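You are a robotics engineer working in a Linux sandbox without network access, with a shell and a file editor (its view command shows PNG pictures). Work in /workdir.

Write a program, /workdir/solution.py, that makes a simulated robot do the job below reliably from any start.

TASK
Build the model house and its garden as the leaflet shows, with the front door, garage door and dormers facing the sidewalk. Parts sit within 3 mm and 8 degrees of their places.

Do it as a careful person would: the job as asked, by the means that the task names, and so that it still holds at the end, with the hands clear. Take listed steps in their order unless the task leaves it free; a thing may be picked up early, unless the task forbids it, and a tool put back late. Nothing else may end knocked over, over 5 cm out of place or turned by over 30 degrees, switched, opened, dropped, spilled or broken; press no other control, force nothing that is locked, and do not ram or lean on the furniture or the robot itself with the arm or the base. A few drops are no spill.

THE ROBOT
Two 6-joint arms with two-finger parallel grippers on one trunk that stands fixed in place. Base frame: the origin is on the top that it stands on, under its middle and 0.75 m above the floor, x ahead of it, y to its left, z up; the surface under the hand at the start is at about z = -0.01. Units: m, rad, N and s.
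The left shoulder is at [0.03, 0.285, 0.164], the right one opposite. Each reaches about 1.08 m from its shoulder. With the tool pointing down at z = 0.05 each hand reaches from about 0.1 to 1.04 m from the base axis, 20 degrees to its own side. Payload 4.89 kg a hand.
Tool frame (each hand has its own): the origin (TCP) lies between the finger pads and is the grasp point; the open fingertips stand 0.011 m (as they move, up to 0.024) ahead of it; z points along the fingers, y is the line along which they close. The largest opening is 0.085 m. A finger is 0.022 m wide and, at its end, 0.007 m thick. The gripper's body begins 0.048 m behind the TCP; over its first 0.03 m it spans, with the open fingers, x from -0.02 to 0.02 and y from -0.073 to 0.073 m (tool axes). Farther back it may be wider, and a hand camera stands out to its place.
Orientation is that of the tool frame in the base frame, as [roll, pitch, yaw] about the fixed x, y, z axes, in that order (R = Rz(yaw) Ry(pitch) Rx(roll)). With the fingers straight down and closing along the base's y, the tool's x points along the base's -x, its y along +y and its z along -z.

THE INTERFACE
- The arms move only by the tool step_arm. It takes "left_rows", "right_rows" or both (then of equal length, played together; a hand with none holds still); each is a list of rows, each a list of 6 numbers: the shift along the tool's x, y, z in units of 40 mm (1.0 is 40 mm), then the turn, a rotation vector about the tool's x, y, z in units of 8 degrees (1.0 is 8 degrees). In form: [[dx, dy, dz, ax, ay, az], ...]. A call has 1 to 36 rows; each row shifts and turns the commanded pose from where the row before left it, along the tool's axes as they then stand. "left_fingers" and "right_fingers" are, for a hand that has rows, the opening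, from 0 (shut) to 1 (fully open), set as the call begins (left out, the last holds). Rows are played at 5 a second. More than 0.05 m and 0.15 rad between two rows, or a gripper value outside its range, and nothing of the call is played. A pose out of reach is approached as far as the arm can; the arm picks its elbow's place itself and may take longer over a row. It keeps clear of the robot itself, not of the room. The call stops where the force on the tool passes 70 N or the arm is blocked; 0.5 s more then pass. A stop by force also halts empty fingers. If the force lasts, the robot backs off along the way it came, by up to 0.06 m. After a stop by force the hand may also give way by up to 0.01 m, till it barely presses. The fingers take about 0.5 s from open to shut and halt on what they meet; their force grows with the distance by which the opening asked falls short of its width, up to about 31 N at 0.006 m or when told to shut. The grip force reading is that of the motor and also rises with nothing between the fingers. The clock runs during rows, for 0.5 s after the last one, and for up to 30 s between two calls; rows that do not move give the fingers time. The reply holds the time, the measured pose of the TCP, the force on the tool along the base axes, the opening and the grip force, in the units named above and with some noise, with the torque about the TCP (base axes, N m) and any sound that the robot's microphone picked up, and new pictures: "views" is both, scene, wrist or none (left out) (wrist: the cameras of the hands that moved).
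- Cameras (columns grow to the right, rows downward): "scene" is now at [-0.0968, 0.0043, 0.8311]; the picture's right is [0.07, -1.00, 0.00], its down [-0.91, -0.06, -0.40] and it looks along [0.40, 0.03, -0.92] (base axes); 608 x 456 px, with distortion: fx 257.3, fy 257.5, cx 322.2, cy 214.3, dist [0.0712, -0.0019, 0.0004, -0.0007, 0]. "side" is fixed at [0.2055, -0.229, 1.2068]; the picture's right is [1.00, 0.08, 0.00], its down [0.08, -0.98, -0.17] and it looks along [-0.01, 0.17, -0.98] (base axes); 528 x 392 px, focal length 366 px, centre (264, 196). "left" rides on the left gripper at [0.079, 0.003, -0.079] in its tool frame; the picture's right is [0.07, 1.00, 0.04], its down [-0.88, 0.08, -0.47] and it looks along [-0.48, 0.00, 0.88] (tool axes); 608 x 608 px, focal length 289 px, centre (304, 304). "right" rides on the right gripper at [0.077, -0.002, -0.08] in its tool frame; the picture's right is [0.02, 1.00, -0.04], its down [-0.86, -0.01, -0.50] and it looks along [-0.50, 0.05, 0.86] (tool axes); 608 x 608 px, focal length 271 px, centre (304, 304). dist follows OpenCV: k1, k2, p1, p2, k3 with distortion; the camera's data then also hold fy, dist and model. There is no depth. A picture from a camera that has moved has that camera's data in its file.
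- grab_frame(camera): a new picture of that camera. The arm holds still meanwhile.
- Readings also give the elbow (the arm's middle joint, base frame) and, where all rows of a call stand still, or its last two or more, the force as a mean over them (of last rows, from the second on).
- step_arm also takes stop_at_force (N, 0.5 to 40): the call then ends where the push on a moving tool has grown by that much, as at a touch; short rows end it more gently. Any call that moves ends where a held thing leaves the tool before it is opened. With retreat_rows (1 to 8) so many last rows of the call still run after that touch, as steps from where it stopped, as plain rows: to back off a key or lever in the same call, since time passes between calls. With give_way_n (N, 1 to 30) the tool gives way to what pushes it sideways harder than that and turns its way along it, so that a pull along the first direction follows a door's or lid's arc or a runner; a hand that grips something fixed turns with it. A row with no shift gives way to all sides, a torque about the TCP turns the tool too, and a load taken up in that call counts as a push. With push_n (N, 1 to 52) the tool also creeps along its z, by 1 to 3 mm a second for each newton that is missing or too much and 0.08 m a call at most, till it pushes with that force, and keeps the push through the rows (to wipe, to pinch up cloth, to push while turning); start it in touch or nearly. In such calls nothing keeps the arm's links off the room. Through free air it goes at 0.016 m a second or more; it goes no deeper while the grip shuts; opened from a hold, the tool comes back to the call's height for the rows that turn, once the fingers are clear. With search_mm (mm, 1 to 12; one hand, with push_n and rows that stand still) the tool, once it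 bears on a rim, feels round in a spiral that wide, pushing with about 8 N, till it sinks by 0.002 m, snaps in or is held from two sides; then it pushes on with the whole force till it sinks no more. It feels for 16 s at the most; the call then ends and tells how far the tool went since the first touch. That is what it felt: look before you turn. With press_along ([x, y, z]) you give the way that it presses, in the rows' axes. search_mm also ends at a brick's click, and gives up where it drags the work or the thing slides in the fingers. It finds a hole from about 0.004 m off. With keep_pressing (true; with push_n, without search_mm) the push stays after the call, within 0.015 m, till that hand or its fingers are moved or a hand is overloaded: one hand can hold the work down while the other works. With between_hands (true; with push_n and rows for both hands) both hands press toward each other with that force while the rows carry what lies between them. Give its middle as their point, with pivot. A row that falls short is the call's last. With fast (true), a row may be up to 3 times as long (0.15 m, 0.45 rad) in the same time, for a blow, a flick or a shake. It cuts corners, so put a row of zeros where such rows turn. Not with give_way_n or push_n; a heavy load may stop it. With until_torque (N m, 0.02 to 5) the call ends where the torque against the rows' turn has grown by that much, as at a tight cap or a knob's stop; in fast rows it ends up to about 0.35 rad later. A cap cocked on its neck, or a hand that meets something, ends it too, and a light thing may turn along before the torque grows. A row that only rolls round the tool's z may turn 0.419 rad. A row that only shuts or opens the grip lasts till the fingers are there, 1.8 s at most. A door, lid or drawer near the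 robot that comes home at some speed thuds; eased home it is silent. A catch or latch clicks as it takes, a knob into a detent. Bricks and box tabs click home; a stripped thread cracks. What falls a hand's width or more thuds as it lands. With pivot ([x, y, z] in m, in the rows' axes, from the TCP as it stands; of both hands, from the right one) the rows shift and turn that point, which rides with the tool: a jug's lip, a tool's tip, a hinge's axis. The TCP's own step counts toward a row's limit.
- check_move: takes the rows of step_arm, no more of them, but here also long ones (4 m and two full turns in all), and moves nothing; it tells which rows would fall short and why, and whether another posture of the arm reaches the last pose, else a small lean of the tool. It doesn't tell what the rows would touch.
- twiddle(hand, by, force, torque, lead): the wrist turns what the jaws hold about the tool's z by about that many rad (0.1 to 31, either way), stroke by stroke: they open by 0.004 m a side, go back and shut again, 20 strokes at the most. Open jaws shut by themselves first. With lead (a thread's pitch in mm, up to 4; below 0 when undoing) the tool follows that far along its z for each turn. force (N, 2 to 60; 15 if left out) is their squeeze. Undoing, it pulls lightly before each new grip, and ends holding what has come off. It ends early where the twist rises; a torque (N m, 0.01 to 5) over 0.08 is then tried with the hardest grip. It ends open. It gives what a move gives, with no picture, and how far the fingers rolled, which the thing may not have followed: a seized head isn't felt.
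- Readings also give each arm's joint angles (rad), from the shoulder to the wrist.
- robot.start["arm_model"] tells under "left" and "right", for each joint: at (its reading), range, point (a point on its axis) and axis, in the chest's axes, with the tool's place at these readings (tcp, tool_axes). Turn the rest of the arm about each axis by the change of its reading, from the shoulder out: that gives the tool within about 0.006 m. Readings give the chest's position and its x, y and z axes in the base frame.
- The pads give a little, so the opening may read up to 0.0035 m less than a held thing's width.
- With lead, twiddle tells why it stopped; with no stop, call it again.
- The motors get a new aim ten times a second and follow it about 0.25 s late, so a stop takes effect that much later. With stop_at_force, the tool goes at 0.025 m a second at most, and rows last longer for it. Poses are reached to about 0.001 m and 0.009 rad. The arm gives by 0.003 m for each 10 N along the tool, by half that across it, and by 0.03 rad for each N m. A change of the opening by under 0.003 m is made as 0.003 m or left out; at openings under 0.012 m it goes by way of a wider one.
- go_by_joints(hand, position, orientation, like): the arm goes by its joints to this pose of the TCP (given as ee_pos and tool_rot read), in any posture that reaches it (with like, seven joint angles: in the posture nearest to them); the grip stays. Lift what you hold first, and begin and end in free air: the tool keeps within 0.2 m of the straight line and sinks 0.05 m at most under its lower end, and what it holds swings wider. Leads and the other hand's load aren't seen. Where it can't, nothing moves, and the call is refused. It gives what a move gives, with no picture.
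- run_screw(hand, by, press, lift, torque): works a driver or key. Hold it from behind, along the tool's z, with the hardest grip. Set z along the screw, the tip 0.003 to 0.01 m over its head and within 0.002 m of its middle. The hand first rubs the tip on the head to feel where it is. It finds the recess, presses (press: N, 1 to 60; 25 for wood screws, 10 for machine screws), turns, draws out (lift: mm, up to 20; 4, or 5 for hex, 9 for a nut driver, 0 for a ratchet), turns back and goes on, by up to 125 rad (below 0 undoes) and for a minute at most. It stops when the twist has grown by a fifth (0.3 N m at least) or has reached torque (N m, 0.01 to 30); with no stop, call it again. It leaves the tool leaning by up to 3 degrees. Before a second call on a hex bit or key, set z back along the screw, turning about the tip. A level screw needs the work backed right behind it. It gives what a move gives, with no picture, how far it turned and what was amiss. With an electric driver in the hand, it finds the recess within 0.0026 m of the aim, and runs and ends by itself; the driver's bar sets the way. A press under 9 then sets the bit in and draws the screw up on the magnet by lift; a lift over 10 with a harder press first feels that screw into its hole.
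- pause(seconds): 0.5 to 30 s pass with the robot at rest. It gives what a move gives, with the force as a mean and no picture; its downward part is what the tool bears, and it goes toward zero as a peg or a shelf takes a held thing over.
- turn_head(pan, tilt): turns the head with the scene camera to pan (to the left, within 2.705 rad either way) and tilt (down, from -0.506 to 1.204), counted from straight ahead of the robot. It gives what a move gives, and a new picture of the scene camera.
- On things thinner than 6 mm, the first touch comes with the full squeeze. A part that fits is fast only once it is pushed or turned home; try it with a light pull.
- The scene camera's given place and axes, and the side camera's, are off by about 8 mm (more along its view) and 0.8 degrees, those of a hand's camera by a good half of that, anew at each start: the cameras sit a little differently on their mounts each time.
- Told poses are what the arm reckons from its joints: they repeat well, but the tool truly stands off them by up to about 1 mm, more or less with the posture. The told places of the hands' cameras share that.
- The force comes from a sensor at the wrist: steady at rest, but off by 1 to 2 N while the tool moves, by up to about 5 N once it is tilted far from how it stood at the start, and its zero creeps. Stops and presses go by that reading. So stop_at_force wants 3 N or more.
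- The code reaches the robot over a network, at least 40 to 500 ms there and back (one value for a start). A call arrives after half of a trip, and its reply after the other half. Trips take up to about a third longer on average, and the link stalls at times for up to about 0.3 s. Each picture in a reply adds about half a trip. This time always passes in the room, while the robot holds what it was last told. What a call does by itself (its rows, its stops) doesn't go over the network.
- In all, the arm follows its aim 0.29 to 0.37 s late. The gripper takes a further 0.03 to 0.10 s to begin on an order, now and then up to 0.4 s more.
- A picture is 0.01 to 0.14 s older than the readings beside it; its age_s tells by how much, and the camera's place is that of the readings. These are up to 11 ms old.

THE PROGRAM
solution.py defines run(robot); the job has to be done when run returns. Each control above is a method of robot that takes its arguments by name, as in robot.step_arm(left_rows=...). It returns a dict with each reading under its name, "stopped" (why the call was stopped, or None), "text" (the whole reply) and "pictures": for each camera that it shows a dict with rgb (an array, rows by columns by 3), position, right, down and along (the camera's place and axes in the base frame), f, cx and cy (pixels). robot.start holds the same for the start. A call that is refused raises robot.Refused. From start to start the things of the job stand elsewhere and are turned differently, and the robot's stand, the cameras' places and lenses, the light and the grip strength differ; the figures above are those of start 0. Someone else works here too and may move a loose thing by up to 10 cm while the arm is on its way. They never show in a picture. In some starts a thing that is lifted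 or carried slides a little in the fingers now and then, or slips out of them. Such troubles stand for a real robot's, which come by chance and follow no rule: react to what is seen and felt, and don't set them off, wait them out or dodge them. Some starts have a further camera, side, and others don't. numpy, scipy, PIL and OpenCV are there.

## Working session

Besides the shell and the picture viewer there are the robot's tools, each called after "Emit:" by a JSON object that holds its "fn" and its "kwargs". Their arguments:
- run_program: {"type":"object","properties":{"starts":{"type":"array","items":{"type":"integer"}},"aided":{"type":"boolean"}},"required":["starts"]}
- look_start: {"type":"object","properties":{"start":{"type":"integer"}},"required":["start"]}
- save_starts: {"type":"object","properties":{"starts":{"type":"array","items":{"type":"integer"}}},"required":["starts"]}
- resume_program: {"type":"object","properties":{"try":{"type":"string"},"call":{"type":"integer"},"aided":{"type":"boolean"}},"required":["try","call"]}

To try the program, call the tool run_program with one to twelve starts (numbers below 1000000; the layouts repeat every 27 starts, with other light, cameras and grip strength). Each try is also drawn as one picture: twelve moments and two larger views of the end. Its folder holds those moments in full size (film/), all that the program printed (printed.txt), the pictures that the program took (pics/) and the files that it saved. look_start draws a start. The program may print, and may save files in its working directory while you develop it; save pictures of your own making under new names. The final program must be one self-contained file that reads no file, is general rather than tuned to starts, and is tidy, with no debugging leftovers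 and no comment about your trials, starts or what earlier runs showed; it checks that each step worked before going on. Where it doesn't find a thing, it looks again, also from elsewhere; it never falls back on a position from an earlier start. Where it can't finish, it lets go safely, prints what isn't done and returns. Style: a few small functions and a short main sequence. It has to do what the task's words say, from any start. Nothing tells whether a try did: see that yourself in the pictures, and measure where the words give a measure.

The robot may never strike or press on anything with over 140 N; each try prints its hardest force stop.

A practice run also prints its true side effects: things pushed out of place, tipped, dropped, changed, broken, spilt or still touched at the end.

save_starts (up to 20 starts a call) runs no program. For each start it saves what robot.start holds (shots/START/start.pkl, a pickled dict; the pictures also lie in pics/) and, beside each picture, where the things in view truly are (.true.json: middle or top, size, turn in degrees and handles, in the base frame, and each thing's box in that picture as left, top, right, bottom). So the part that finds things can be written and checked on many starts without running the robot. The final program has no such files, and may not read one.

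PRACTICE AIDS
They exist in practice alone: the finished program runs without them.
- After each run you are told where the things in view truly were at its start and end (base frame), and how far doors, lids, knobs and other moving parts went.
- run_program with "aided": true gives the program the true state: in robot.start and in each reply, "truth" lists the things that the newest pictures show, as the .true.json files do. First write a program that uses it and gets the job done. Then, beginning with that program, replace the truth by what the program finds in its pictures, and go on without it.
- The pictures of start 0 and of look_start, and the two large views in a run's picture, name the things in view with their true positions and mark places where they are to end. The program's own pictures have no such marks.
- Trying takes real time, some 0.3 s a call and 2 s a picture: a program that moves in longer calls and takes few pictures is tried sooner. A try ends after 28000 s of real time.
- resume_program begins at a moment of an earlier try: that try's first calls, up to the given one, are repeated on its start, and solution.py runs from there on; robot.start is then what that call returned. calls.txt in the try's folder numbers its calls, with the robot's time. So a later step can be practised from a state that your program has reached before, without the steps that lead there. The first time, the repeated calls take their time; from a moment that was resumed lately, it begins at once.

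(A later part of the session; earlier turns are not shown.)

```bash
cd /workdir; wc -l src/*; cat src/g_scene.py
```

```text
   75 src/a_geometry.py
  122 src/b_shapes.py
  111 src/c_kit.py
  179 src/d_vision.py
  157 src/e_finding.py
  195 src/f_robot.py
  290 src/g_scene.py
  212 src/h_handling.py
  104 src/i_main.py
 1445 total


# ------------------------------------------------- getting about above the table

CLEAR = 0.015


class Scene:
    """The arms and all that is known to stand around them."""

    def __init__(self, robot):
        self.arms = left, right = Arm(robot, "left"), Arm(robot, "right")
        left.other, right.other = right, left
        self.table, self.scale, self.unknown = -0.005, 0.001, 0.29
        self.fixed = [Thing(shape, pose(place * (X + Y), np.eye(3) / 1000))
                      for shape, place in ((POST, 0), (STAND, left.shoulder), (STAND, right.shoulder))]
        self.built, self.loose, self.views, self.top = [], [], [], None
        self.vantages = iter(grid((0.28, 0.38, 0.33), (0, 0.2, -0.15)))

    def things(self, *but):
        return [thing for thing in self.fixed + self.built + self.loose if thing not in but]

    def missing(self):
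        kit = Counter([RACK, *(step.shape for step in STEPS)])
        return list((kit - Counter(thing.shape for thing in self.things())).elements())

    def to_do(self):
        return [step for step in STEPS if all(part.step is not step for part in self.built)]

    def seat(self, step):
        return self.built[0].T @ pose(step.seat)

    def add(self, guesses, bearer=None):
        """Takes the best of the guesses for the missing parts; they may reach into a bearer's pockets."""
        for thing in sorted(guesses, key=lambda thing: -thing.score):
            if thing.score > FOUND and thing.shape in self.missing():
                steps = [step for step in self.to_do() if step.shape is thing.shape and sits(thing, self.seat(step))]
                if steps:
                    self.built.append(Thing(thing.shape, self.seat(steps[0]), thing.score, steps[0]))
                    say("seated", steps[0].name, thing.score)
                elif not any(overlap(thing, other) for other in self.things() if other.shape is not bearer):
                    self.loose.append(thing)
                    say("found", nm(thing), thing.score, thing.middle * 1e3, axes_of(thing.T)[2])


class Obstacles:
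    """Tells how much room an arm and its load have among the things."""

    def __init__(self, scene, *but):
        self.floor = scene.table + scene.unknown
        self.points = KDTree(np.vstack([apply(thing.T, thing.shape.points) for thing in scene.things(*but)]),
                             balanced_tree=False)

    def gap(self, balls, enough=0.03):
        gaps = np.where(balls[..., 3] < 0.05, balls[..., 2] - balls[..., 3] - self.floor, enough).min(1)
        for radius in np.unique(balls[:1, :, 3]):
            middles = balls[:, balls[0, :, 3] == radius, :3]
            gaps = np.minimum(gaps, self.points.query(middles, distance_upper_bound=radius + enough)[0].min(1) - radius)
        return gaps

    def allow(self, arm, poses, least, width, load=(), spare=0.0):
        """Which of the poses the arm can take while hand and load keep the least gap."""
        fine = self.gap(placed(poses, np.vstack([hand_balls(min(width, OPEN)), *load])), least + 1e-4) > least
        if fine.any():
            fine[fine] = arm.can_take(poses[fine], spare)
            fine[fine] = self.gap(np.concatenate(arm.links(poses[fine])[:3], 1)[:, 10:]) > 0.018 + spare
        return fine


def load_balls(shape, hold):
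    return [np.pad(apply(hold, np.vstack([some(shape.corners, 40), some(shape.points, 120)])), ((0, 0), (0, 1)))]


def load_of(arm):
    return load_balls(arm.held.shape, arm.hold) if arm.held else []


def reach(arm, *stops, wait=2, **options):
    """Moves as told and makes sure that the hand got there; if not, that pose isn't tried again."""
    stopped = arm.move(*stops, wait=wait, **options)
    if stopped or norm(place_of(arm.T - stops[-1])) > 0.012:
        arm.barred.append(stops[-1])
        raise Setback(stopped or "the arm fell short")


def backed(T, distance):
    """The pose drawn back upward, square to the line along which the fingers close."""
    return pose(np.multiply.outer(distance, unit(Z - T[2, 1] * T[:3, 1]))) @ T


def headroom(arm, T, obstacles, width, load=(), least=0.0):
    """How far the hand has to back off from a pose to be in free air; zero if it can't."""
    distances = np.arange(0.005, 0.17, 0.005)
    free = obstacles.allow(arm, backed(T, distances), CLEAR, width, load)
    way = backed(T, distances[:free.argmax() + 1])
    return distances[free.argmax()] * (free.any() and obstacles.allow(arm, way, least, width).all())


def rise(scene, arm, width):
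    """Draws the hand back till it is in free air with such an opening, unless it is there."""
    height = headroom(arm, arm.T, Obstacles(scene), width, load_of(arm), -1) or 0.04
    if height > 0.006 and place_of(arm.T)[2] < 0.3:
        arm.move(backed(arm.T, height), stride=0.012)


def detours(arm, start, goal):
    """Lists of stops between two poses: none, then ever higher ones, then ones chosen by chance."""
    ends = arm.bearings(np.array([start, goal]))
    yield []
    for height, distance in product(np.arange(ends[:, 2].min(), 0.25, 0.02), (None, 0.4)):
        stops = np.linspace(*ends, 4)
        stops[:, 2] = np.maximum(stops[:, 2], height)
        stops[1:3, 1] = distance
        yield list(arm.poses_at(stops if distance else stops[::3]))
    chance = np.random.default_rng(0)
    for spread in np.linspace(0.3, 2, 400):
        stops = np.linspace(*ends, 7)[[1, 5]] + chance.normal(size=(2, 7)) * spread * (0.2, 0.08, 0.08, 0.2, 0.2, 0, 1)
        yield list(arm.poses_at(stops + spread * np.array([0, 0.03, 0.08, 0, 0, 0, 0])))


def travel(scene, arm, goal, opening=None):
    """Goes to the goal through free air, once the other arm is out of the way."""
    if norm(place_of(arm.other.T - arm.other.parked)) > 0.02 and goal is not arm.parked:
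        travel(scene, arm.other, arm.other.parked)
    obstacles, load, width = Obstacles(scene), load_of(arm), max(arm.width, opening or 0)
    rise(scene, arm, width)
    for stops in detours(arm, arm.T, goal):
        if obstacles.allow(arm, arm.way([*stops, goal], 0.06)[2:-2], 0, width, load).all():
            way = arm.way([*stops, goal], 0.008)
            midway = np.all([norm(way - end, axis=(1, 2)) > 0.02 for end in (arm.T, goal)], 0)
            if obstacles.allow(arm, way[midway], 0.7 * CLEAR, width, load).all():
                return reach(arm, *stops, goal, opening=opening)
    raise Setback("no free way was found")


# ------------------------------------------------------------- looking around


def aimed(arm, target, roll, tilt, distance):
    """The tool's pose for a picture of the target; roll and tilt, in degrees, say from which side."""
    x, y, _ = target - arm.shoulder
    axes = turn((np.arctan2(y, x) + arm.side * roll * DEG) * Z) @ turn(-tilt * DEG * Y) @ DOWN
    return pose(target - axes @ (place_of(arm.mount) + distance * turn(-12 * DEG * Y) @ Z), axes)


def in_sight(scene, view, spots, sight):
    seen = view.shows(spots) & (norm(spots - view.eye, axis=1) < sight)
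    seen[seen] = ~hidden_by(scene.fixed + scene.built, view, spots[seen])
    return seen


def lookouts(scene, arm, spots, distance):
    """Free poses of the arm, each with its camera's place and the spots that it would show."""
    poses = np.array([aimed(arm, spot, roll, tilt, distance) for spot in some(spots, 12 + len(spots) // 16)
                      for roll in range(-135, 181, 45) for tilt in (-10, 20, 40)])
    blank = arm.blank_view(arm.mount @ arm.lens, hand_balls(OPEN))
    for T in poses[Obstacles(scene).allow(arm, poses, 1.5 * CLEAR, OPEN, spare=0.01)]:
        view = replace(blank, T=T @ blank.T)
        covered = behind(np.vstack(arm.links(T)[:2]), view.eye, unit(spots - view.eye), 0.025)
        yield arm, T, view.eye, in_sight(scene, view, spots, 1.35 * distance) & ~covered


def look_at(scene, spots, distance, times, views=()):
    """Takes pictures till each spot has been seen so many times, from different sides."""
    options = [option for arm in scene.arms for option in lookouts(scene, arm, spots, distance)]
    views, wanted = list(views), np.full(len(spots), float(times))
    for count in range(60 if options else 0):
        if count == len(views):
            worth = np.array([seen @ np.maximum(wanted, 0) for *_, seen in options])
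            if worth.max() <= 0.008 * len(spots):
                break
            cost = [0.3 + norm(place_of(T - arm.T)) + 0.15 * norm(axes_of(T) - axes_of(arm.T)) for arm, T, *_ in options]
            arm, T, *_ = options.pop(np.argmax(worth / np.square(cost) * (worth > 0.008 * len(spots))))
            travel(scene, arm, T, OPEN)
            views.append(arm.look())
        wanted -= in_sight(scene, views[count], spots, 1.35 * distance)
        options = [option for option in options if norm(option[2] - views[count].eye) > 0.3 * distance]
        if not options:
            break
    return views


def grid(xs, ys, z=0.0):
    return np.array(list(product(xs, ys, [z])))


def find_plate(scene, arm):
    """A first idea of where the base plate lies, from high above the table."""
    for spot in scene.vantages:
        travel(scene, arm, aimed(arm, spot, 50, 5, 0.42), OPEN)
        view = arm.look()
        layers = Layers([view], grid((0, 0.7), (-0.5, 0.5), scene.table), 0.006, sight=0.6)
        for plate in layers.guesses(PLATE, pose(PLATE_HEIGHT * scene.scale * Z, np.eye(3) * scene.scale), 1):
            say("plate guess", colours_seen(plate, view).mean())
            if colours_seen(plate, view).mean() > 0.38:
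                return plate
    raise Setback("the base plate wasn't found")


def circle_plate(scene, arm, plate):
    """Views of the plate from all sides."""
    poses = np.array([aimed(arm, apply(plate.T, x * X), *side) for x, *side in (
        (0, 160, 0, 0.26), (70, 90, 20, 0.25), (0, 45, 25, 0.33), (-90, 20, -5, 0.24), (90, 0, -5, 0.24),
        (-50, -60, 20, 0.25), (0, -120, 15, 0.28))])
    for T in poses[Obstacles(scene).allow(arm, poses, CLEAR, OPEN, spare=0.005)]:
        travel(scene, arm, T, OPEN)
        yield arm.look()


def calibrate(arm, plate, views):
    """Measures the plate, the kit's size and how the arm's camera sits; gives the views set right."""
    spread = np.array([0.01, 0.01, 0.01, 0, 0, 0.05, 0.05, *[0.005] * 3, *[0.01] * 3, 0.001, 0.001])
    views = [replace(view, T=view.T @ inv(arm.lens)) for view in views]
    for shape, pictures, reaches in ((LAWN, [in_green(view) for view in views], (24, 20, 16, 12, 8, 6, 4, 3)),
                                     (PLATE, views, (3, 2, 1.5))):
        def moved(x):
            return nudge(x[:6], plate.middle) @ plate.T @ pose(axes=np.eye(3) * (1 + x[6]))

        def sights(x):
            T = nudge(np.r_[0 * Z, x[13:], 0], plate.middle) @ moved(x)
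            return [(shape, T, replace(view, T=view.T @ arm.lens @ nudge(x[7:13])), ()) for view in pictures]

        found = adjust(sights, spread, reaches)
        plate.T, arm.lens, arm.slack = moved(found), arm.lens @ nudge(found[7:13]), 0
    views = [replace(view, T=view.T @ arm.lens) for view in views]
    say("plate", arm.name, len(views), likeness(plate, views), norm(plate.T[:3, 0]) * 1e5)
    if likeness(plate, views) < FOUND:
        raise Setback("the base plate couldn't be measured")
    return views


def furnish(scene, plate):
    """Takes the kit's size, the table's height and the rough places of leaflet and wall from the plate."""
    table = pose(apply(plate.T, -PLATE_HEIGHT * Z), axes_of(plate.T) / 1000)
    scene.built, scene.scale, scene.table, scene.unknown = [plate], norm(plate.T[:3, 0]), table[2, 3], 0.1
    scene.fixed[3:] = Thing(ROOM, table), Thing(LEAFLET, table @ pose(175 * Y, np.eye(3) * 1.25))
    scene.top = apply(table, grid(range(-560, 561, 40), range(-320, 401, 40), 22))


def take_in_room(scene):
    """Measures the plate with each hand's camera, and makes the two arms agree on its place."""
    left, right = scene.arms
    scene.fixed[3:], scene.built, scene.unknown = [], [], 0.29
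    for arm in scene.arms:
        bearings = arm.bearings(arm.T)
        bearings[1:3] = 0.44, 0.19
        reach(arm, raised(arm.T, 0.03), *arm.poses_at(bearings[None]), wait=0)
    furnish(scene, plate := find_plate(scene, left))
    views, place = calibrate(left, plate, circle_plate(scene, left, plate)), plate.middle
    furnish(scene, plate)
    scene.views = calibrate(right, plate, circle_plate(scene, right, plate))
    furnish(scene, plate)
    scene.views += [replace(view, T=pose(plate.middle - place) @ view.T) for view in views]
    left.frame = pose(plate.middle - place) @ left.frame
    say("arms differ", (plate.middle - place) * 1e3)
    scene.fixed[4] = find_leaflet(scene.views, scene.fixed[3].T)


def check_again(scene, views):
    """Strikes off what the views don't show in its place; a built part vouches for those under it."""
    for thing in scene.loose + sorted(scene.built[1:], key=lambda part: -part.step.seat[2]):
        others = scene.things(thing)
        close = [view for view in best_views(views, thing.top, 7, others) if norm(view.eye - thing.top) < 0.38]
        bears = thing.step and any(part.step.bearer is thing.shape for part in scene.built[1:])
        if not thing.score or (len(close) > 2 and not bears and not sits(tell(thing, located(thing, close, others, [])), thing.T)):
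            (scene.built if thing.step else scene.loose).remove(thing)
            say("STRUCK", nm(thing))


def take_stock(scene, spots, distance, views=()):
    """Looks over a stretch of the table and brings the lists of things up to date; gives the views."""
    views = look_at(scene, spots, distance, 3, views)
    check_again(scene, views)
    for height, upright in ((0, True), (0, False), (PLATE_HEIGHT, False)):
        if scene.missing():
            region = spots * (X + Y) + (scene.table + height * scene.scale) * Z
            scene.add(on_level(scene.missing(), scene.scale, views, region, scene.things(), upright))
    for step in scene.to_do():
        if step.shape in scene.missing():
            scene.add(near_seat(step, scene.seat(step), views, scene.things()), step.bearer)
    return views


def look_for_parts(scene, places):
    """Looks around the places, then ever farther afield while a part is missing."""
    apart, views = KDTree(np.array(places)[:, :2]).query(scene.top[:, :2])[0], []
    for radius in (0.14, 0.3, 2):
        views = take_stock(scene, scene.top[apart < apart.min() + radius], 0.24, views)
        if set(scene.missing()) <= {RACK}:
            break
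```

```bash
cd /workdir; cat src/h_handling.py src/i_main.py
```

```text
# -------------------------------------------------------------- choosing a grip

TIGHT, TO_TAKE, TO_LET_GO = 0.0015, 0.012, 0.006


@dataclass
class Grip:
    """A part's pose in the tool's frame, the width between the fingers, and how poor a grip that is."""
    hold: np.ndarray
    width: float
    cost: float


@cache
def grips_on(shape, scale):
    """The grips in which both pads bear flat on the shape, the firm, upright and central ones first."""
    grips, top = [], shape.corners[:, 2].max()
    for yaw, tilt in product(range(0, 360 // min(len(shape.turns), 4), 90), range(-165, 181, 15)):
        axes = turn(yaw * DEG * Z) @ turn(tilt * DEG * Y) @ DOWN
        skin, flat = shape.skin @ axes * scale, abs(shape.outward @ axes[:, 1]) > 0.97
        for aside, height in product((0, -6, 6, -12, 12, -22, 22, -35, 35), np.arange(2.5, top, 2.5)):
            tips = (aside * heading(yaw * DEG) + height * Z) @ axes * scale
            between = (abs(skin[:, 0] - tips[0]) < 0.011) & (abs(skin[:, 2] - tips[2] + 0.016) < 0.016)
            width = round(2 * abs(skin[between, 1]).max(initial=0), 4)
            touched = skin[between & flat & (abs(skin[:, 1]) > width / 2 - 0.0005)]
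            if len(touched) > 12 and width < OPEN - TO_LET_GO:
                area, middle = 12e6 * np.sqrt(abs(np.linalg.det(np.cov(touched[:, ::2].T)))), touched.mean(0)
                off_pad = abs(middle - tips + 0.009 * Z) @ (50, 0, 20)
                cost = 50 / (area + 30) + (tilt / 50) ** 2 + 30 * norm(axes[:2] @ middle) + off_pad
                grips.append(Grip(pose(fingertips(width) * Z - tips, axes.T * scale), width, cost))
    return sorted(grips, key=lambda grip: grip.cost)


def awkwardness(scene, arm, T):
    """Grows with the wrist's roll and with a view past the fingertips that is blocked."""
    view = View(None, T @ arm.mount, None, None, None)
    return abs(arm.bearings(T)[6]) ** 2 + 10 * hidden_by(scene.built, view, apply(T, [0.02 * Z])).sum()


def hands_at(places, arm, grip, *checks):
    """The tool's poses for a part's places, as far as they are free at each (obstacles, opening)."""
    hands = places @ inv(grip.hold)
    hands = hands[hands[:, 2, 2] < -0.45]
    for obstacles, opening in checks:
        hands = hands[obstacles.allow(arm, hands, TIGHT, opening, spare=0.004)] if len(hands) else hands
    return hands


def handiest(scene, hands, arm, load, opened, shut):
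    """The least awkward of the tool's poses from which it can draw back, both open and loaded."""
    for hand in sorted(hands, key=lambda T: awkwardness(scene, arm, T))[:6]:
        if headroom(arm, hand, *opened, least=TIGHT) and headroom(arm, hand, *shut, load):
            return hand
    return None


def plan_carry(scene, part, places):
    """An arm and a grip that take the part to one of the places, and the part's pose at both ends."""
    others, everything = Obstacles(scene, part), Obstacles(scene)
    arms = sorted(scene.arms, key=lambda arm: abs(norm((part.middle - arm.shoulder)[:2]) - 0.45))
    for grip, arm in product(grips_on(part.shape, scene.scale), arms):
        taking, shut, leaving = (everything, grip.width + TO_TAKE), (others, grip.width), (others, grip.width + TO_LET_GO)
        starts = hands_at(part.T @ part.shape.turns, arm, grip, taking, shut)
        if len(starts) and len(ends := hands_at(places, arm, grip, leaving, shut)):
            load = load_balls(part.shape, grip.hold)
            hands = handiest(scene, starts, arm, load, taking, shut), handiest(scene, ends, arm, load, leaving, shut)
            if all(hand is not None for hand in hands):
                return arm, grip, *(hands @ grip.hold)
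    return None


def free_places(scene, part, tilt=0):
    """Poses of the part on roomy spots of the table near the plate, tilted by so many degrees."""
    room = Obstacles(scene, part).points.query(scene.top)[0] - part.shape.radius * scene.scale
    spots = scene.top[np.argsort(norm(scene.top - scene.built[0].middle, axis=1) - 5 * np.minimum(room, 0.07))]
    places = []
    for yaw, axis in product(range(0, 360, 45), (X, Y, -X, -Y) if tilt else [X]):
        T = pose(axes=turn(yaw * DEG * Z) @ turn(tilt * DEG * axis) * scene.scale) @ pose(-part.shape.middle)
        places += list(pose(some(spots[:24], 8) * (X + Y)) @ raised(T, scene.table - apply(T, part.shape.corners)[:, 2].min()))
    return np.array(places)


# --------------------------------------------------------------- handling parts

SQUEEZE = 0.003
GRIPPED = (0.001, 0.001, 0.0002, 0.002, 0.002, 0.02)
STEADY = (0.0001, 0.0001, 0, 0, 0, 0.003)
SLID = (0.0005, 0.0005, 0.004, 0.01, 0.05, 0.01)
WARILY, GENTLY = dict(stride=0.004, stop_at_force=6), dict(stride=0.001, stop_at_force=5)


def pick_up(scene, arm, part, grip):
    """Makes sure that the part is still there, grips it and measures how it sits in the fingers."""
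    opening, others = grip.width + TO_TAKE, scene.things(part)
    height = headroom(arm, part.T @ inv(grip.hold), Obstacles(scene), opening)
    travel(scene, arm, backed(part.T @ inv(grip.hold), height), opening)
    seen, part.score = checked(part, [arm.look()], others, SHIFTS), 0
    say("hover", seen.score, (seen.middle - part.middle) * 1e3)
    if seen.score < STILL_THERE or norm(seen.middle - part.middle) > 0.004:
        raise Setback("a part is no longer where it was")
    goal = seen.T @ inv(grip.hold)
    reach(arm, backed(goal, height - 0.004), goal, wait=0, **WARILY)
    reach(arm, arm.T, opening=grip.width - SQUEEZE)
    if not -0.002 < arm.width - grip.width < 0.0025:
        reach(arm, arm.T, opening=opening)
        raise Setback("the fingers didn't close on a part as they should")
    arm.held = fitted(seen, [arm.look()], GRIPPED, others=others)
    arm.hold = inv(arm.T) @ arm.held.T
    scene.loose.remove(part)
    say("gripped", arm.held.score, (arm.held.middle - seen.middle) @ axes_of(arm.T) * 1e3, arm.width * 1e3, grip.width * 1e3)


def measure_hold(scene, arm, view):
    """Sees whether the held part has slid in the fingers, and how it sits there now."""
    held, across = replace(arm.held, T=arm.T @ arm.hold), arm.T[:3, 1]
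    steady = fitted(held, [view], STEADY, (3, 2), scene.built)
    slid = fitted(held, [view], (*SLID, 0.6 / held.shape.radius), (16, 12, 8, 6, 4, 3, 2), scene.built,
                  np.c_[np.cross(across, Z), across, Z])
    slid.T = pose(slid.middle, axes_of(slid.T) * scene.scale) @ pose(-held.shape.middle)
    say("hold", "SLID" * int(slid.score > 1.1 * steady.score), *[(round(t.score, 2), (t.middle - held.middle) @ axes_of(arm.T) * 1e3, turn_of(t.T @ inv(held.T)) @ axes_of(arm.T) / DEG) for t in (steady, slid)])
    arm.held = slid if slid.score > 1.1 * steady.score else steady
    arm.hold = inv(arm.T) @ arm.held.T


def seeming_shift(scene, bearer, view):
    """How far the built things of a kind seem to be off their places in a view."""
    middle = np.mean([thing.middle for thing in scene.built if thing.shape is bearer], 0)

    def shift(x, shape):
        return nudge(x[:6], view.eye) @ nudge(x[6:] * (shape is bearer), middle)

    def sights(x):
        return [(thing.shape, shift(x, thing.shape) @ thing.T, view, scene.things(thing)) for thing in scene.built]

    spread = np.array([*[0.0007] * 3, *[0.002] * 3, 0.0004, 0.0004, 0, 0, 0, 0.006])
    return shift(adjust(sights, spread, (4, 3, 2, 1.5)), bearer)


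def bring_over(scene, arm, place, height):
    """Brings the held part to a height over its place, coming down a little away from the house."""
    top = headroom(arm, place @ inv(arm.hold), Obstacles(scene), arm.width, load_of(arm), -1) or 0.05
    travel(scene, arm, raised(place, top) @ inv(arm.hold))
    measure_hold(scene, arm, arm.look())
    goal = raised(place, height) @ inv(arm.hold)
    outward = place_of(place - scene.seat(STEPS[1])) * (X + Y)
    away = pose(0.003 * outward / (norm(outward) + 0.001))
    reach(arm, away @ arm.T, away @ raised(goal, 0.004), raised(goal, 0.003), goal, **WARILY)


def put_in(scene, arm, step, seat):
    """Lowers the held part into its seat; where it meets a rim, tries again close by, in a spiral."""
    seat = nudge(np.r_[0 * X, step.lean * axes_of(scene.seat(step))[:, 0]], place_of(seat)) @ seat
    rim = deepest = step.depth * scene.scale
    bring_over(scene, arm, seat, rim + 0.005)
    centre, aside, misses = 0 * Z, 0 * Z, 0
    while misses < (22 if deepest == rim else 10):
        view = arm.look()
        measure_hold(scene, arm, view)
        shift = seeming_shift(scene, step.bearer, without(view, [arm.held]))
        goal = shift @ seat @ inv(arm.hold)
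        left = place_of(arm.T - goal)[2]
        say("TOUCH", step.name, misses, "left", round(left / scene.scale, 2), "off", place_of(arm.T - goal) @ axes_of(scene.built[0].T) * 1e3, "seat", place_of(shift @ seat - seat) @ axes_of(scene.built[0].T) * 1e3, "x", arm.T[:3, 0] @ axes_of(scene.built[0].T), "aside", aside @ axes_of(scene.built[0].T) * 1e3, arm.name)
        if left < 0.0016:
            return
        if left < min(0.6 * rim, deepest - 0.004):
            deepest, centre, misses = left, aside, 1
        aside = centre + 0.00045 * np.sqrt(misses) * heading(2.4 * misses)
        aim, lift = pose(aside) @ goal, 0.004 * (misses > 0)
        if not arm.move(raised(arm.T, lift), raised(aim, left + lift), raised(aim, min(left, rim) + 0.002), **WARILY):
            arm.move(raised(aim, -0.003), **GENTLY)
        misses += 1
    raise Setback(f"the {step.name} doesn't go in")


def let_go(scene, arm):
    """Opens the fingers; the part counts as loose and in doubt till it has been looked at."""
    scene.loose.append(replace(arm.held, score=0))
    arm.held = None
    reach(arm, arm.T, opening=arm.width + TO_LET_GO)
    rise(scene, arm, arm.width)


def set_down(scene, arm, place):
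    bring_over(scene, arm, place, 0.006)
    arm.move(raised(arm.T, -0.014), **GENTLY)
    let_go(scene, arm)


def put_aside(scene, arm):
    """Sets what the arm holds down on a free spot of the table, or else on whatever is below it."""
    checks = [(Obstacles(scene), arm.width + wider) for wider in (TO_LET_GO, 0)]
    for tilt in range(0, 181, 30):
        hands = hands_at(free_places(scene, arm.held, tilt), arm, Grip(arm.hold, arm.width, 0), *checks)
        if (hand := handiest(scene, hands, arm, load_of(arm), *checks)) is not None:
            return set_down(scene, arm, hand @ arm.hold)
    arm.move(raised(arm.T, scene.table - place_of(arm.T)[2]), **WARILY)
    return let_go(scene, arm)


def shift_part(scene, part):
    """Takes a part to a free spot of the table, as near upright as can be; tells whether it could."""
    for tilt in range(0, max(1, int(np.arccos(np.clip(axes_of(part.T)[2, 2], -1, 1)) / DEG) - 30), 15):
        if plan := plan_carry(scene, part, free_places(scene, part, tilt)):
            arm, grip, part.T, place = plan
            say("SHIFT", nm(part), tilt, arm.name, grip.cost)
            pick_up(scene, arm, part, grip)
            set_down(scene, arm, place)
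            look_for_parts(scene, [place_of(arm.T)])
            return True
    return False


# ------------------------------------------------------------------- the job


def survey(scene):
    take_stock(scene, scene.top, 0.28, scene.views)
    if scene.missing():
        take_stock(scene, scene.top, 0.23)
    scene.unknown = 0


def inspect(scene, parts):
    """Looks at built parts from several sides, and makes sure that they sit in their places."""
    count = len(scene.built)
    check_again(scene, look_at(scene, np.array([part.top + 0.003 * Z for part in parts]), 0.22, 3))
    if len(scene.built) < count:
        raise Setback("a part isn't in its place")


def make_room(scene, parts):
    """Shifts one of the parts, or else one of their neighbours, so that another grip can be had."""
    neighbours = sorted(scene.loose, key=lambda thing: min(norm(thing.middle - part.middle) for part in parts))
    if not any(shift_part(scene, thing) for thing in neighbours[:4] if thing.shape is not RACK):
        raise Setback("a part can't be gripped where it lies")


def fit_part(scene, step, part):
    """Takes the part to the step's seat and looks whether it stayed there; tells whether a grip served."""
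    plan = plan_carry(scene, part, scene.seat(step) @ step.shape.turns)
    if plan:
        arm, grip, part.T, seat = plan
        pick_up(scene, arm, part, grip)
        put_in(scene, arm, step, seat)
        let_go(scene, arm)
        scene.built.append(part := replace(scene.loose.pop(), T=seat, score=1, step=step))
        if not sits(tell(part, checked(part, [arm.look()], scene.things(part), [], GRIPPED), "released"), seat):
            inspect(scene, [part])
    return bool(plan)


def work_on(scene, step):
    """Fits the step's part, or clears away what keeps it from being fitted."""
    nearest = sorted(scene.loose, key=lambda thing: norm(thing.middle - place_of(scene.seat(step))))
    parts = [thing for thing in nearest if thing.shape is step.shape]
    strays = [thing for thing in nearest if PLATE.hides(1000 * Z, apply(inv(scene.built[0].T), [thing.middle]) * (X + Y) - Z)]
    say("=====", step.name)
    snapshot(scene)
    if not parts:
        raise Setback(f"the {step.name} wasn't found")
    if strays and strays != parts[:1]:
        make_room(scene, strays)
    elif not any(fit_part(scene, step, part) for part in parts):
        make_room(scene, parts)


def build(scene):
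    for _ in range(3 * len(STEPS)):
        if not scene.to_do():
            return inspect(scene, scene.built[1:])
        work_on(scene, scene.to_do()[0])


def recover(scene):
    """Frees the hands and looks at what has happened around them."""
    places = [place_of(arm.T) for arm in scene.arms]
    for arm in scene.arms:
        if arm.held:
            put_aside(scene, arm)
            places.append(place_of(arm.T))
    look_for_parts(scene, places)


def clear_hands(scene):
    for arm in scene.arms:
        if arm.held:
            put_aside(scene, arm)
        travel(scene, arm, arm.parked)


def persist(robot, scene, task, remedy=None):
    """Does the task, going on after setbacks until too many come without any progress."""
    setbacks = Counter()
    while max(setbacks.values(), default=0) < 6:
        try:
            if setbacks and remedy:
                remedy(scene)
            task(scene)
            return True
        except (Setback, robot.Refused) as setback:
            print("Setback:", setback)
            say("SETBACK", setback)
            snapshot(scene)
            setbacks[len(scene.built)] += 1
    return False


def run(robot):
    scene = Scene(robot)
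    if persist(robot, scene, take_in_room) and persist(robot, scene, survey):
        persist(robot, scene, build, recover)
    persist(robot, scene, clear_hands)
    if scene.to_do():
        print("Not in place:", ", ".join(step.name for step in scene.to_do()))
```

```bash
cd /workdir; cat src/a_geometry.py src/b_shapes.py src/c_kit.py
```

```text
"""Builds the model house and its garden, step by step as in the leaflet."""
from collections import Counter
from dataclasses import dataclass, replace
from functools import cache, partial
from itertools import pairwise, product

import cv2
import numpy as np
from scipy import ndimage
from scipy.spatial import ConvexHull, KDTree
from scipy.spatial.transform import Rotation


class Setback(Exception):
    """A move or a check didn't turn out as it should."""


# ------------------------------------------------------------------ geometry

X, Y, Z = np.eye(3)
DEG = np.pi / 180
DOWN = np.diag([-1.0, 1.0, -1.0])
norm, inv = np.linalg.norm, np.linalg.inv


def unit(v):
    return v / np.maximum(norm(v, axis=-1, keepdims=True), 1e-12)


def dot(a, b):
    return np.einsum("...i,...i", a, b)


def pose(place=(0, 0, 0), axes=np.eye(3)):
    """A 4 x 4 pose, or one for each of many places."""
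    T = np.zeros(np.shape(place)[:-1] + (4, 4))
    T[..., :3, :3], T[..., :3, 3], T[..., 3, 3] = axes, place, 1
    return T


def place_of(T):
    return T[..., :3, 3]


def axes_of(T):
    """The rotation of a pose that may also hold a scale."""
    return unit(T[..., :3, :3])


def turn(vector):
    return Rotation.from_rotvec(vector).as_matrix()


def turn_of(T):
    return Rotation.from_matrix(axes_of(T)).as_rotvec()


def heading(angle):
    return np.stack([np.cos(angle), np.sin(angle), 0 * angle], -1)


def apply(T, points):
    """The points, given in the frame of a pose (or of each of many), in the frame around it."""
    turned_points = np.asarray(points, float) @ np.swapaxes(T[..., :3, :3], -1, -2)
    return turned_points + (T[:, None, :3, 3] if T.ndim == 3 else T[:3, 3])


def raised(T, height):
    return pose(np.multiply.outer(height, Z)) @ T


def nudge(step, about=(0, 0, 0)):
    """The motion that turns by step[3:6] about a point and shifts by step[:3]."""
    R = turn(step[3:6])
    return pose(step[:3] + (about - R @ about), R)


# -------------------------------------------------- shapes, in the kit's own mm


def rect(x0, x1, y0, y1, z):
    return np.array([(x0, y0, z), (x1, y0, z), (x1, y1, z), (x0, y1, z)], float)


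def patch(length, width, z, x=0, y=0):
    return rect(x - length / 2, x + length / 2, y - width / 2, y + width / 2, z)


def circle(radius, z, x=0, y=0, sides=12):
    a = np.arange(sides) * 2 * np.pi / sides
    return np.c_[x + radius * np.cos(a), y + radius * np.sin(a), z + 0 * a]


def box(length, width, z0, z1, x=0, y=0):
    return np.array([patch(length, width, z, x, y) for z in (z0, z1)])


def turned(profile, x=0, y=0, sides=24):
    return np.array([circle(radius, z, x, y, sides) for radius, z in profile])


def gabled(length, width, eaves, ridge):
    """A block under a pitched roof whose ridge runs along x."""
    w = width / 2
    section = [(-w, 0), (w, 0), (w, eaves), (0, ridge), (-w, eaves)]
    return np.array([[(x, y, z) for y, z in section] for x in (-length / 2, length / 2)])


def crosswise(points):
    return points @ turn(90 * DEG * Z).T


def panel(x, width, z0, z1, y):
    """The outline of a door or window in the front (y < 0) or back wall."""
    outline = rect(x - width / 2, x + width / 2, z0, z1, y)[:, [0, 2, 1]]
    return outline if y < 0 else outline[::-1]


def normal_of(outline):
    return unit(np.cross(outline, np.roll(outline, -1, 0)).sum(0))


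def faces_of(rings):
    """The faces of a convex solid given as a stack of rings, as lists of corner numbers."""
    k = np.arange(rings[..., 0].size).reshape(rings.shape[:2])
    n = np.roll(k, -1, 1)
    return [k[0, ::-1], k[-1], *np.stack([k[:-1], n[:-1], n[1:], k[1:]], -1).reshape(-1, 4)]


def spaced(a, b, step):
    count = int(norm(b - a) / step + 0.437) or 1
    return a + (np.arange(count)[:, None] + 0.5) / count * (b - a)


def sides_of(outline):
    return zip(outline, np.roll(outline, -1, 0))


def spread_over(face, step):
    middle, rows = face.mean(0), []
    for a, b in sides_of(face - middle):
        count = int(norm(np.cross(a, unit(b - a))) / step) + 1
        rows += [spaced(t * a, t * b, step) for t in (np.arange(count) + 0.5) / count]
    return middle + np.vstack(rows)


def within(outline, points):
    normal, a = normal_of(outline), outline - points[:, None]
    b = np.roll(a, -1, 1)
    return (abs(a[:, 0] @ normal) < 0.2) & (np.arctan2(np.cross(a, b) @ normal, dot(a, b)).sum(1) > 3)


class Shape:
    """Coloured convex solids with marks drawn on them, and points along their edges and on their skin."""

    def __init__(self, solids, marks=(), step=2.5, ways=1):
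        self.turns = np.array([pose(axes=turn(k * 360 * DEG / ways * Z)) for k in range(ways)])
        self.solids, self.planes, edges, skin = [], [], [], []
        for rings, colour in solids:
            corners, faces = rings.reshape(-1, 3), faces_of(rings)
            normals = np.array([normal_of(corners[f]) for f in faces])
            self.planes.append((normals, (normals @ corners.T).max(1)))
            beside = {ends: n for f, n in zip(faces, normals) for ends in sides_of(f)}
            edges += [(corners[a], corners[b], n, beside[b, a]) for (a, b), n in beside.items() if a < b]
            self.solids.append(np.vstack([corners, *(spaced(corners[a], corners[b], 10) for a, b in beside if a < b)]))
            skin += [(p, n, colour) for f, n in zip(faces, normals) for p in spread_over(corners[f], step)]
        self.skin, self.outward, self.colours = np.transpose(skin, (1, 0, 2))
        for outline, colour in marks:
            edges += [(a, b, *[normal_of(outline)] * 2) for a, b in sides_of(outline)]
            self.colours[within(outline, self.skin)] = colour
        samples = [(p, unit(b - a), n, m) for a, b, n, m in edges for p in spaced(a, b, step)]
        self.edges, self.along, self.left, self.right = np.transpose(samples, (1, 0, 2))
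        bend = dot(self.left, self.right)
        self.sharp = (bend < 0.72) | (bend > 1 - 1e-9)
        self.points = np.vstack([self.edges, self.skin])
        self.corners = np.vstack([rings.reshape(-1, 3) for rings, _ in solids])
        self.middle = (self.corners.min(0) + self.corners.max(0)) / 2
        self.radius = norm(self.corners - self.middle, axis=1).max()

    def hides(self, eye, points, grown=-0.15):
        """Which of the points this shape covers, as seen from the eye."""
        hidden = np.zeros(len(points), bool)
        close = norm(np.cross(self.middle - eye, unit(points - eye)), axis=1) < self.radius + max(grown, 0)
        if close.any():
            for normals, offsets in self.planes:
                speed = (points[close] - eye) @ normals.T + 1e-12
                share = (offsets + grown - normals @ eye) / speed
                enters = np.where(speed < 0, share, 0).max(1, initial=0)
                hidden[close] |= enters < np.where(speed > 0, share, 1).min(1, initial=1)
        return hidden

    def edges_from(self, eye):
        """The numbers of the edge points that show as an outline or a crease from the eye."""
        sight = unit(eye - self.edges)
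        a, b = dot(sight, self.left), dot(sight, self.right)
        shown = np.flatnonzero((a * b < 0) | (self.sharp & (np.minimum(a, b) > 0.15)))
        return shown[~self.hides(eye, self.edges[shown])]


# ------------------------------------------------------------------- the kit
# A part's x runs to the right and its y away from the sidewalk; z = 0 is its underside.
# Colours are shares of the table's colour.

WHITE, SHADED, GREY, SLATE = (1.1, 1.1, 1.1), (0.8, 0.8, 0.8), (0.85, 0.87, 0.9), (0.33, 0.34, 0.36)
BRICK, CLAY, BROWN = (0.72, 0.5, 0.43), (0.76, 0.62, 0.55), (0.68, 0.52, 0.4)
CREAM, WOOD, BARK = (1.05, 0.96, 0.77), (0.95, 0.77, 0.55), (0.32, 0.25, 0.21)
GRASS, LEAF, FIR, PANE = (0.45, 0.62, 0.33), (0.36, 0.52, 0.28), (0.26, 0.38, 0.3), (0.6, 0.62, 0.63)
PLATE_HEIGHT, TABLE_SHADE, ROUND = 18, 180, 24


def pegs(apart, z, x=0, y=0):
    return [(turned([(3.9, z), (3.9, z + 5.7)], x + side * apart / 2, y, 12), BROWN) for side in (-1, 1)]


def storey(length, height, pegs_apart, colour, panels, ways=1):
    return Shape([(box(length, 54, 0, height), colour), *pegs(pegs_apart, height)],
                 [(patch(length - 0.1, 53.9, height), CREAM), *panels], ways=ways)


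def tree(crown, colour):
    trunk = turned([(3.9, 0), (3.9, crown[0][1])], sides=12)
    return Shape([(turned(crown), colour), (trunk, BARK)], ways=ROUND)


def roof_pocket(length, width, x, y):
    outline = patch(length, width, 36, x, y)
    return outline - np.outer(abs(outline[:, 1]), Z) * 27.5 / 29.5


def leaning(*outline):
    return np.array(outline) @ [X, turn(-30 * DEG * X) @ Z]


LAWNS = [[(-155, -83), (-48, -83), (-48, -23.8), (-68.4, -23.8), (-68.4, 8), (-100, 8), (-100, 62),
          (50, 62), (50, 57), (111.5, 57), (111.5, 3), (107.5, 3), (107.5, -83), (155, -83), (155, 95),
          (-155, 95)],
         [(-32, -83), (55.5, -83), (55.5, 3), (51.5, 3), (51.5, 8), (-11.6, 8), (-11.6, -23.8), (-32, -23.8)]]
LAWN_MARKS = [(np.array(lawn) @ [X, Y], GRASS) for lawn in LAWNS]
LAWN = Shape([(box(310, 178, -0.1, 0, 0, 6), GRASS)], LAWN_MARKS, step=6)
PLATE = Shape([(box(322, 202, -PLATE_HEIGHT, 0), BARK), *pegs(100, 0, -25, 35), *pegs(32, 0, 81.5, 30)],
              [(rect(-155, 155, -95, 95, 0), GREY), *LAWN_MARKS,
               (patch(56.8, 14.8, 0, 12, -66), GRASS), (patch(70.8, 10.8, 0, -102, -70), GRASS),
               *[(circle(4.2, 0, x, y), FIR) for x, y in ((-132, 62), (-118, -28), (133, -48))]], step=4)

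DECK = Shape([(box(56, 30, 0, 13), BROWN)], [(patch(11.6, 11.6, 13, x), BARK) for x in (-19, 19)], ways=2)
GROUND_FLOOR = storey(150, 40, 76, BRICK, [
    *[(panel(x, 16, 14, 31.5, 27), PANE) for x in (-45, 0, 45)], (panel(-58, 16, 14, 31.5, -27), PANE),
    (panel(-15, 16, 9, 35, -27), PANE), (panel(43.5, 36, 14, 31.5, -27), PANE)])
UPPER_FLOOR = storey(150, 32, 124, CREAM, [
    (panel(x, 14, 9, 25, y), PANE) for x in (-56, -20, 20, 56) for y in (-27, 27)], ways=2)
GARAGE = storey(60, 34, 40, BRICK, [(panel(0, 47, 0.1, 27, -27), WHITE)])
GARAGE_ROOF = Shape([(gabled(60, 58, 8, 26), GREY)], ways=2)
PORCH_ROOF = Shape([(crosswise(gabled(30, 56, 8, 20)), GREY)], ways=2)
MAIN_ROOF = Shape([(gabled(156, 59, 8.5, 36), SLATE)], [
    *[(roof_pocket(22.8, 20.8, x, -14.5), SLATE) for x in (-34, 34)], (roof_pocket(14.8, 14.8, 62, 6), SLATE)])
COLUMN = Shape([(box(10.6, 10.6, 0, 39.8), WHITE)], step=2, ways=4)
CHIMNEY = Shape([(box(13.6, 13.6, 0, 34.3), CLAY), (box(16, 16, 34.3, 37), GREY)], step=2, ways=4)
DORMER = Shape([(crosswise(gabled(20, 22, 24, 32)), GREY)],
               [(panel(0, 14, 10.7, 21, y), PANE) for y in (-10, 10)], step=2, ways=2)
HEDGE = Shape([(box(55, 13.6, 0, 20.4), LEAF)], ways=2)
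FENCE = Shape([(box(70, 10, 0, 6.7), SHADED), (box(66, 2, 16, 18.5), SHADED),
               *[(box(3.8, 3.4, 6.7, 23, 6.5 * k), SHADED) for k in range(-5, 6)]], ways=2)
ROUND_TREE = tree([(7.7, 26), (15.1, 32), (18, 40), (18, 50), (14.1, 59), (5, 64)], LEAF)
CYPRESS = tree([(5.1, 22), (11, 28), (11, 47.5), (7.3, 69), (1, 86)], FIR)
RACK = Shape([(box(229.5, 69.5, 0, 15), WOOD)], step=4, ways=2)

# Things to keep clear of, in true mm: the robot's post and stands, the room around the table, the leaflet.
POST = Shape([(turned([(56, -15), (56, 50)]), SLATE), (box(105, 56, 50, 105, 20), SLATE),
              (np.array([patch(44, 44, 100, -10), patch(44, 44, 850, -150)]), SLATE)], step=5)
STAND = Shape([(box(200, 200, -15, 0), SLATE), (turned([(78, 0), (78, 100)]), SLATE)], step=5)
ROOM = Shape([(box(1600, 10, 0, 700, 0, 425), WHITE),
              *[(box(10, 480, 0, 300, x, 190), WHITE) for x in (-700, 700)]], step=20)
LEAFLET = Shape([(np.array([rect(-210, 210, 0, 165, 0), rect(-210, 210, 152.5, 160, 264.14)]), WHITE)], [
    (leaning((84.3, 16.6), (195, 16.6), (195, 85), (84.3, 85)), LEAF),
    (leaning((-36, 44), (52, 23), (74, 58), (40, 78), (-3, 84)), LEAF),
    (leaning((-198, 218), (-137, 206), (-125, 225), (-180, 235)), LEAF)], step=6)


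@dataclass
class Step:
    """A part, its seat on the plate, how deep it sinks in, what bears it, and how it leans on its way in."""
    name: str
    shape: Shape
    seat: tuple
    depth: float
    bearer: Shape
    lean: float = 0.0


STEPS = [
    Step("porch deck", DECK, (-40, -8.5, -4), 4, PLATE),
    Step("ground floor", GROUND_FLOOR, (-25, 35, 0), 6, PLATE),
    Step("garage", GARAGE, (81.5, 30, 0), 6, PLATE),
    Step("garage roof", GARAGE_ROOF, (81.5, 30, 34), 6, GARAGE),
    Step("left column", COLUMN, (-59, -8.5, 0), 9, DECK),
    Step("right column", COLUMN, (-21, -8.5, 0), 9, DECK),
    Step("porch roof", PORCH_ROOF, (-40, -8.5, 35), 5, COLUMN),
    Step("upper floor", UPPER_FLOOR, (-25, 35, 40), 6, GROUND_FLOOR),
    Step("main roof", MAIN_ROOF, (-25, 35, 72), 6, UPPER_FLOOR),
    Step("chimney", CHIMNEY, (37, 41, 90), 18, MAIN_ROOF, -DEG),
    Step("left dormer", DORMER, (-59, 20.5, 76), 28, MAIN_ROOF, 1.5 * DEG),
    Step("right dormer", DORMER, (9, 20.5, 76), 28, MAIN_ROOF, 1.5 * DEG),
    Step("hedge", HEDGE, (12, -66, -5), 5, PLATE),
    Step("fence", FENCE, (-102, -70, -5), 5, PLATE),
    Step("cypress", CYPRESS, (-132, 62, -12), 12, PLATE),
    Step("left round tree", ROUND_TREE, (-118, -28, -12), 12, PLATE),
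    Step("right round tree", ROUND_TREE, (133, -48, -12), 12, PLATE),
]
```

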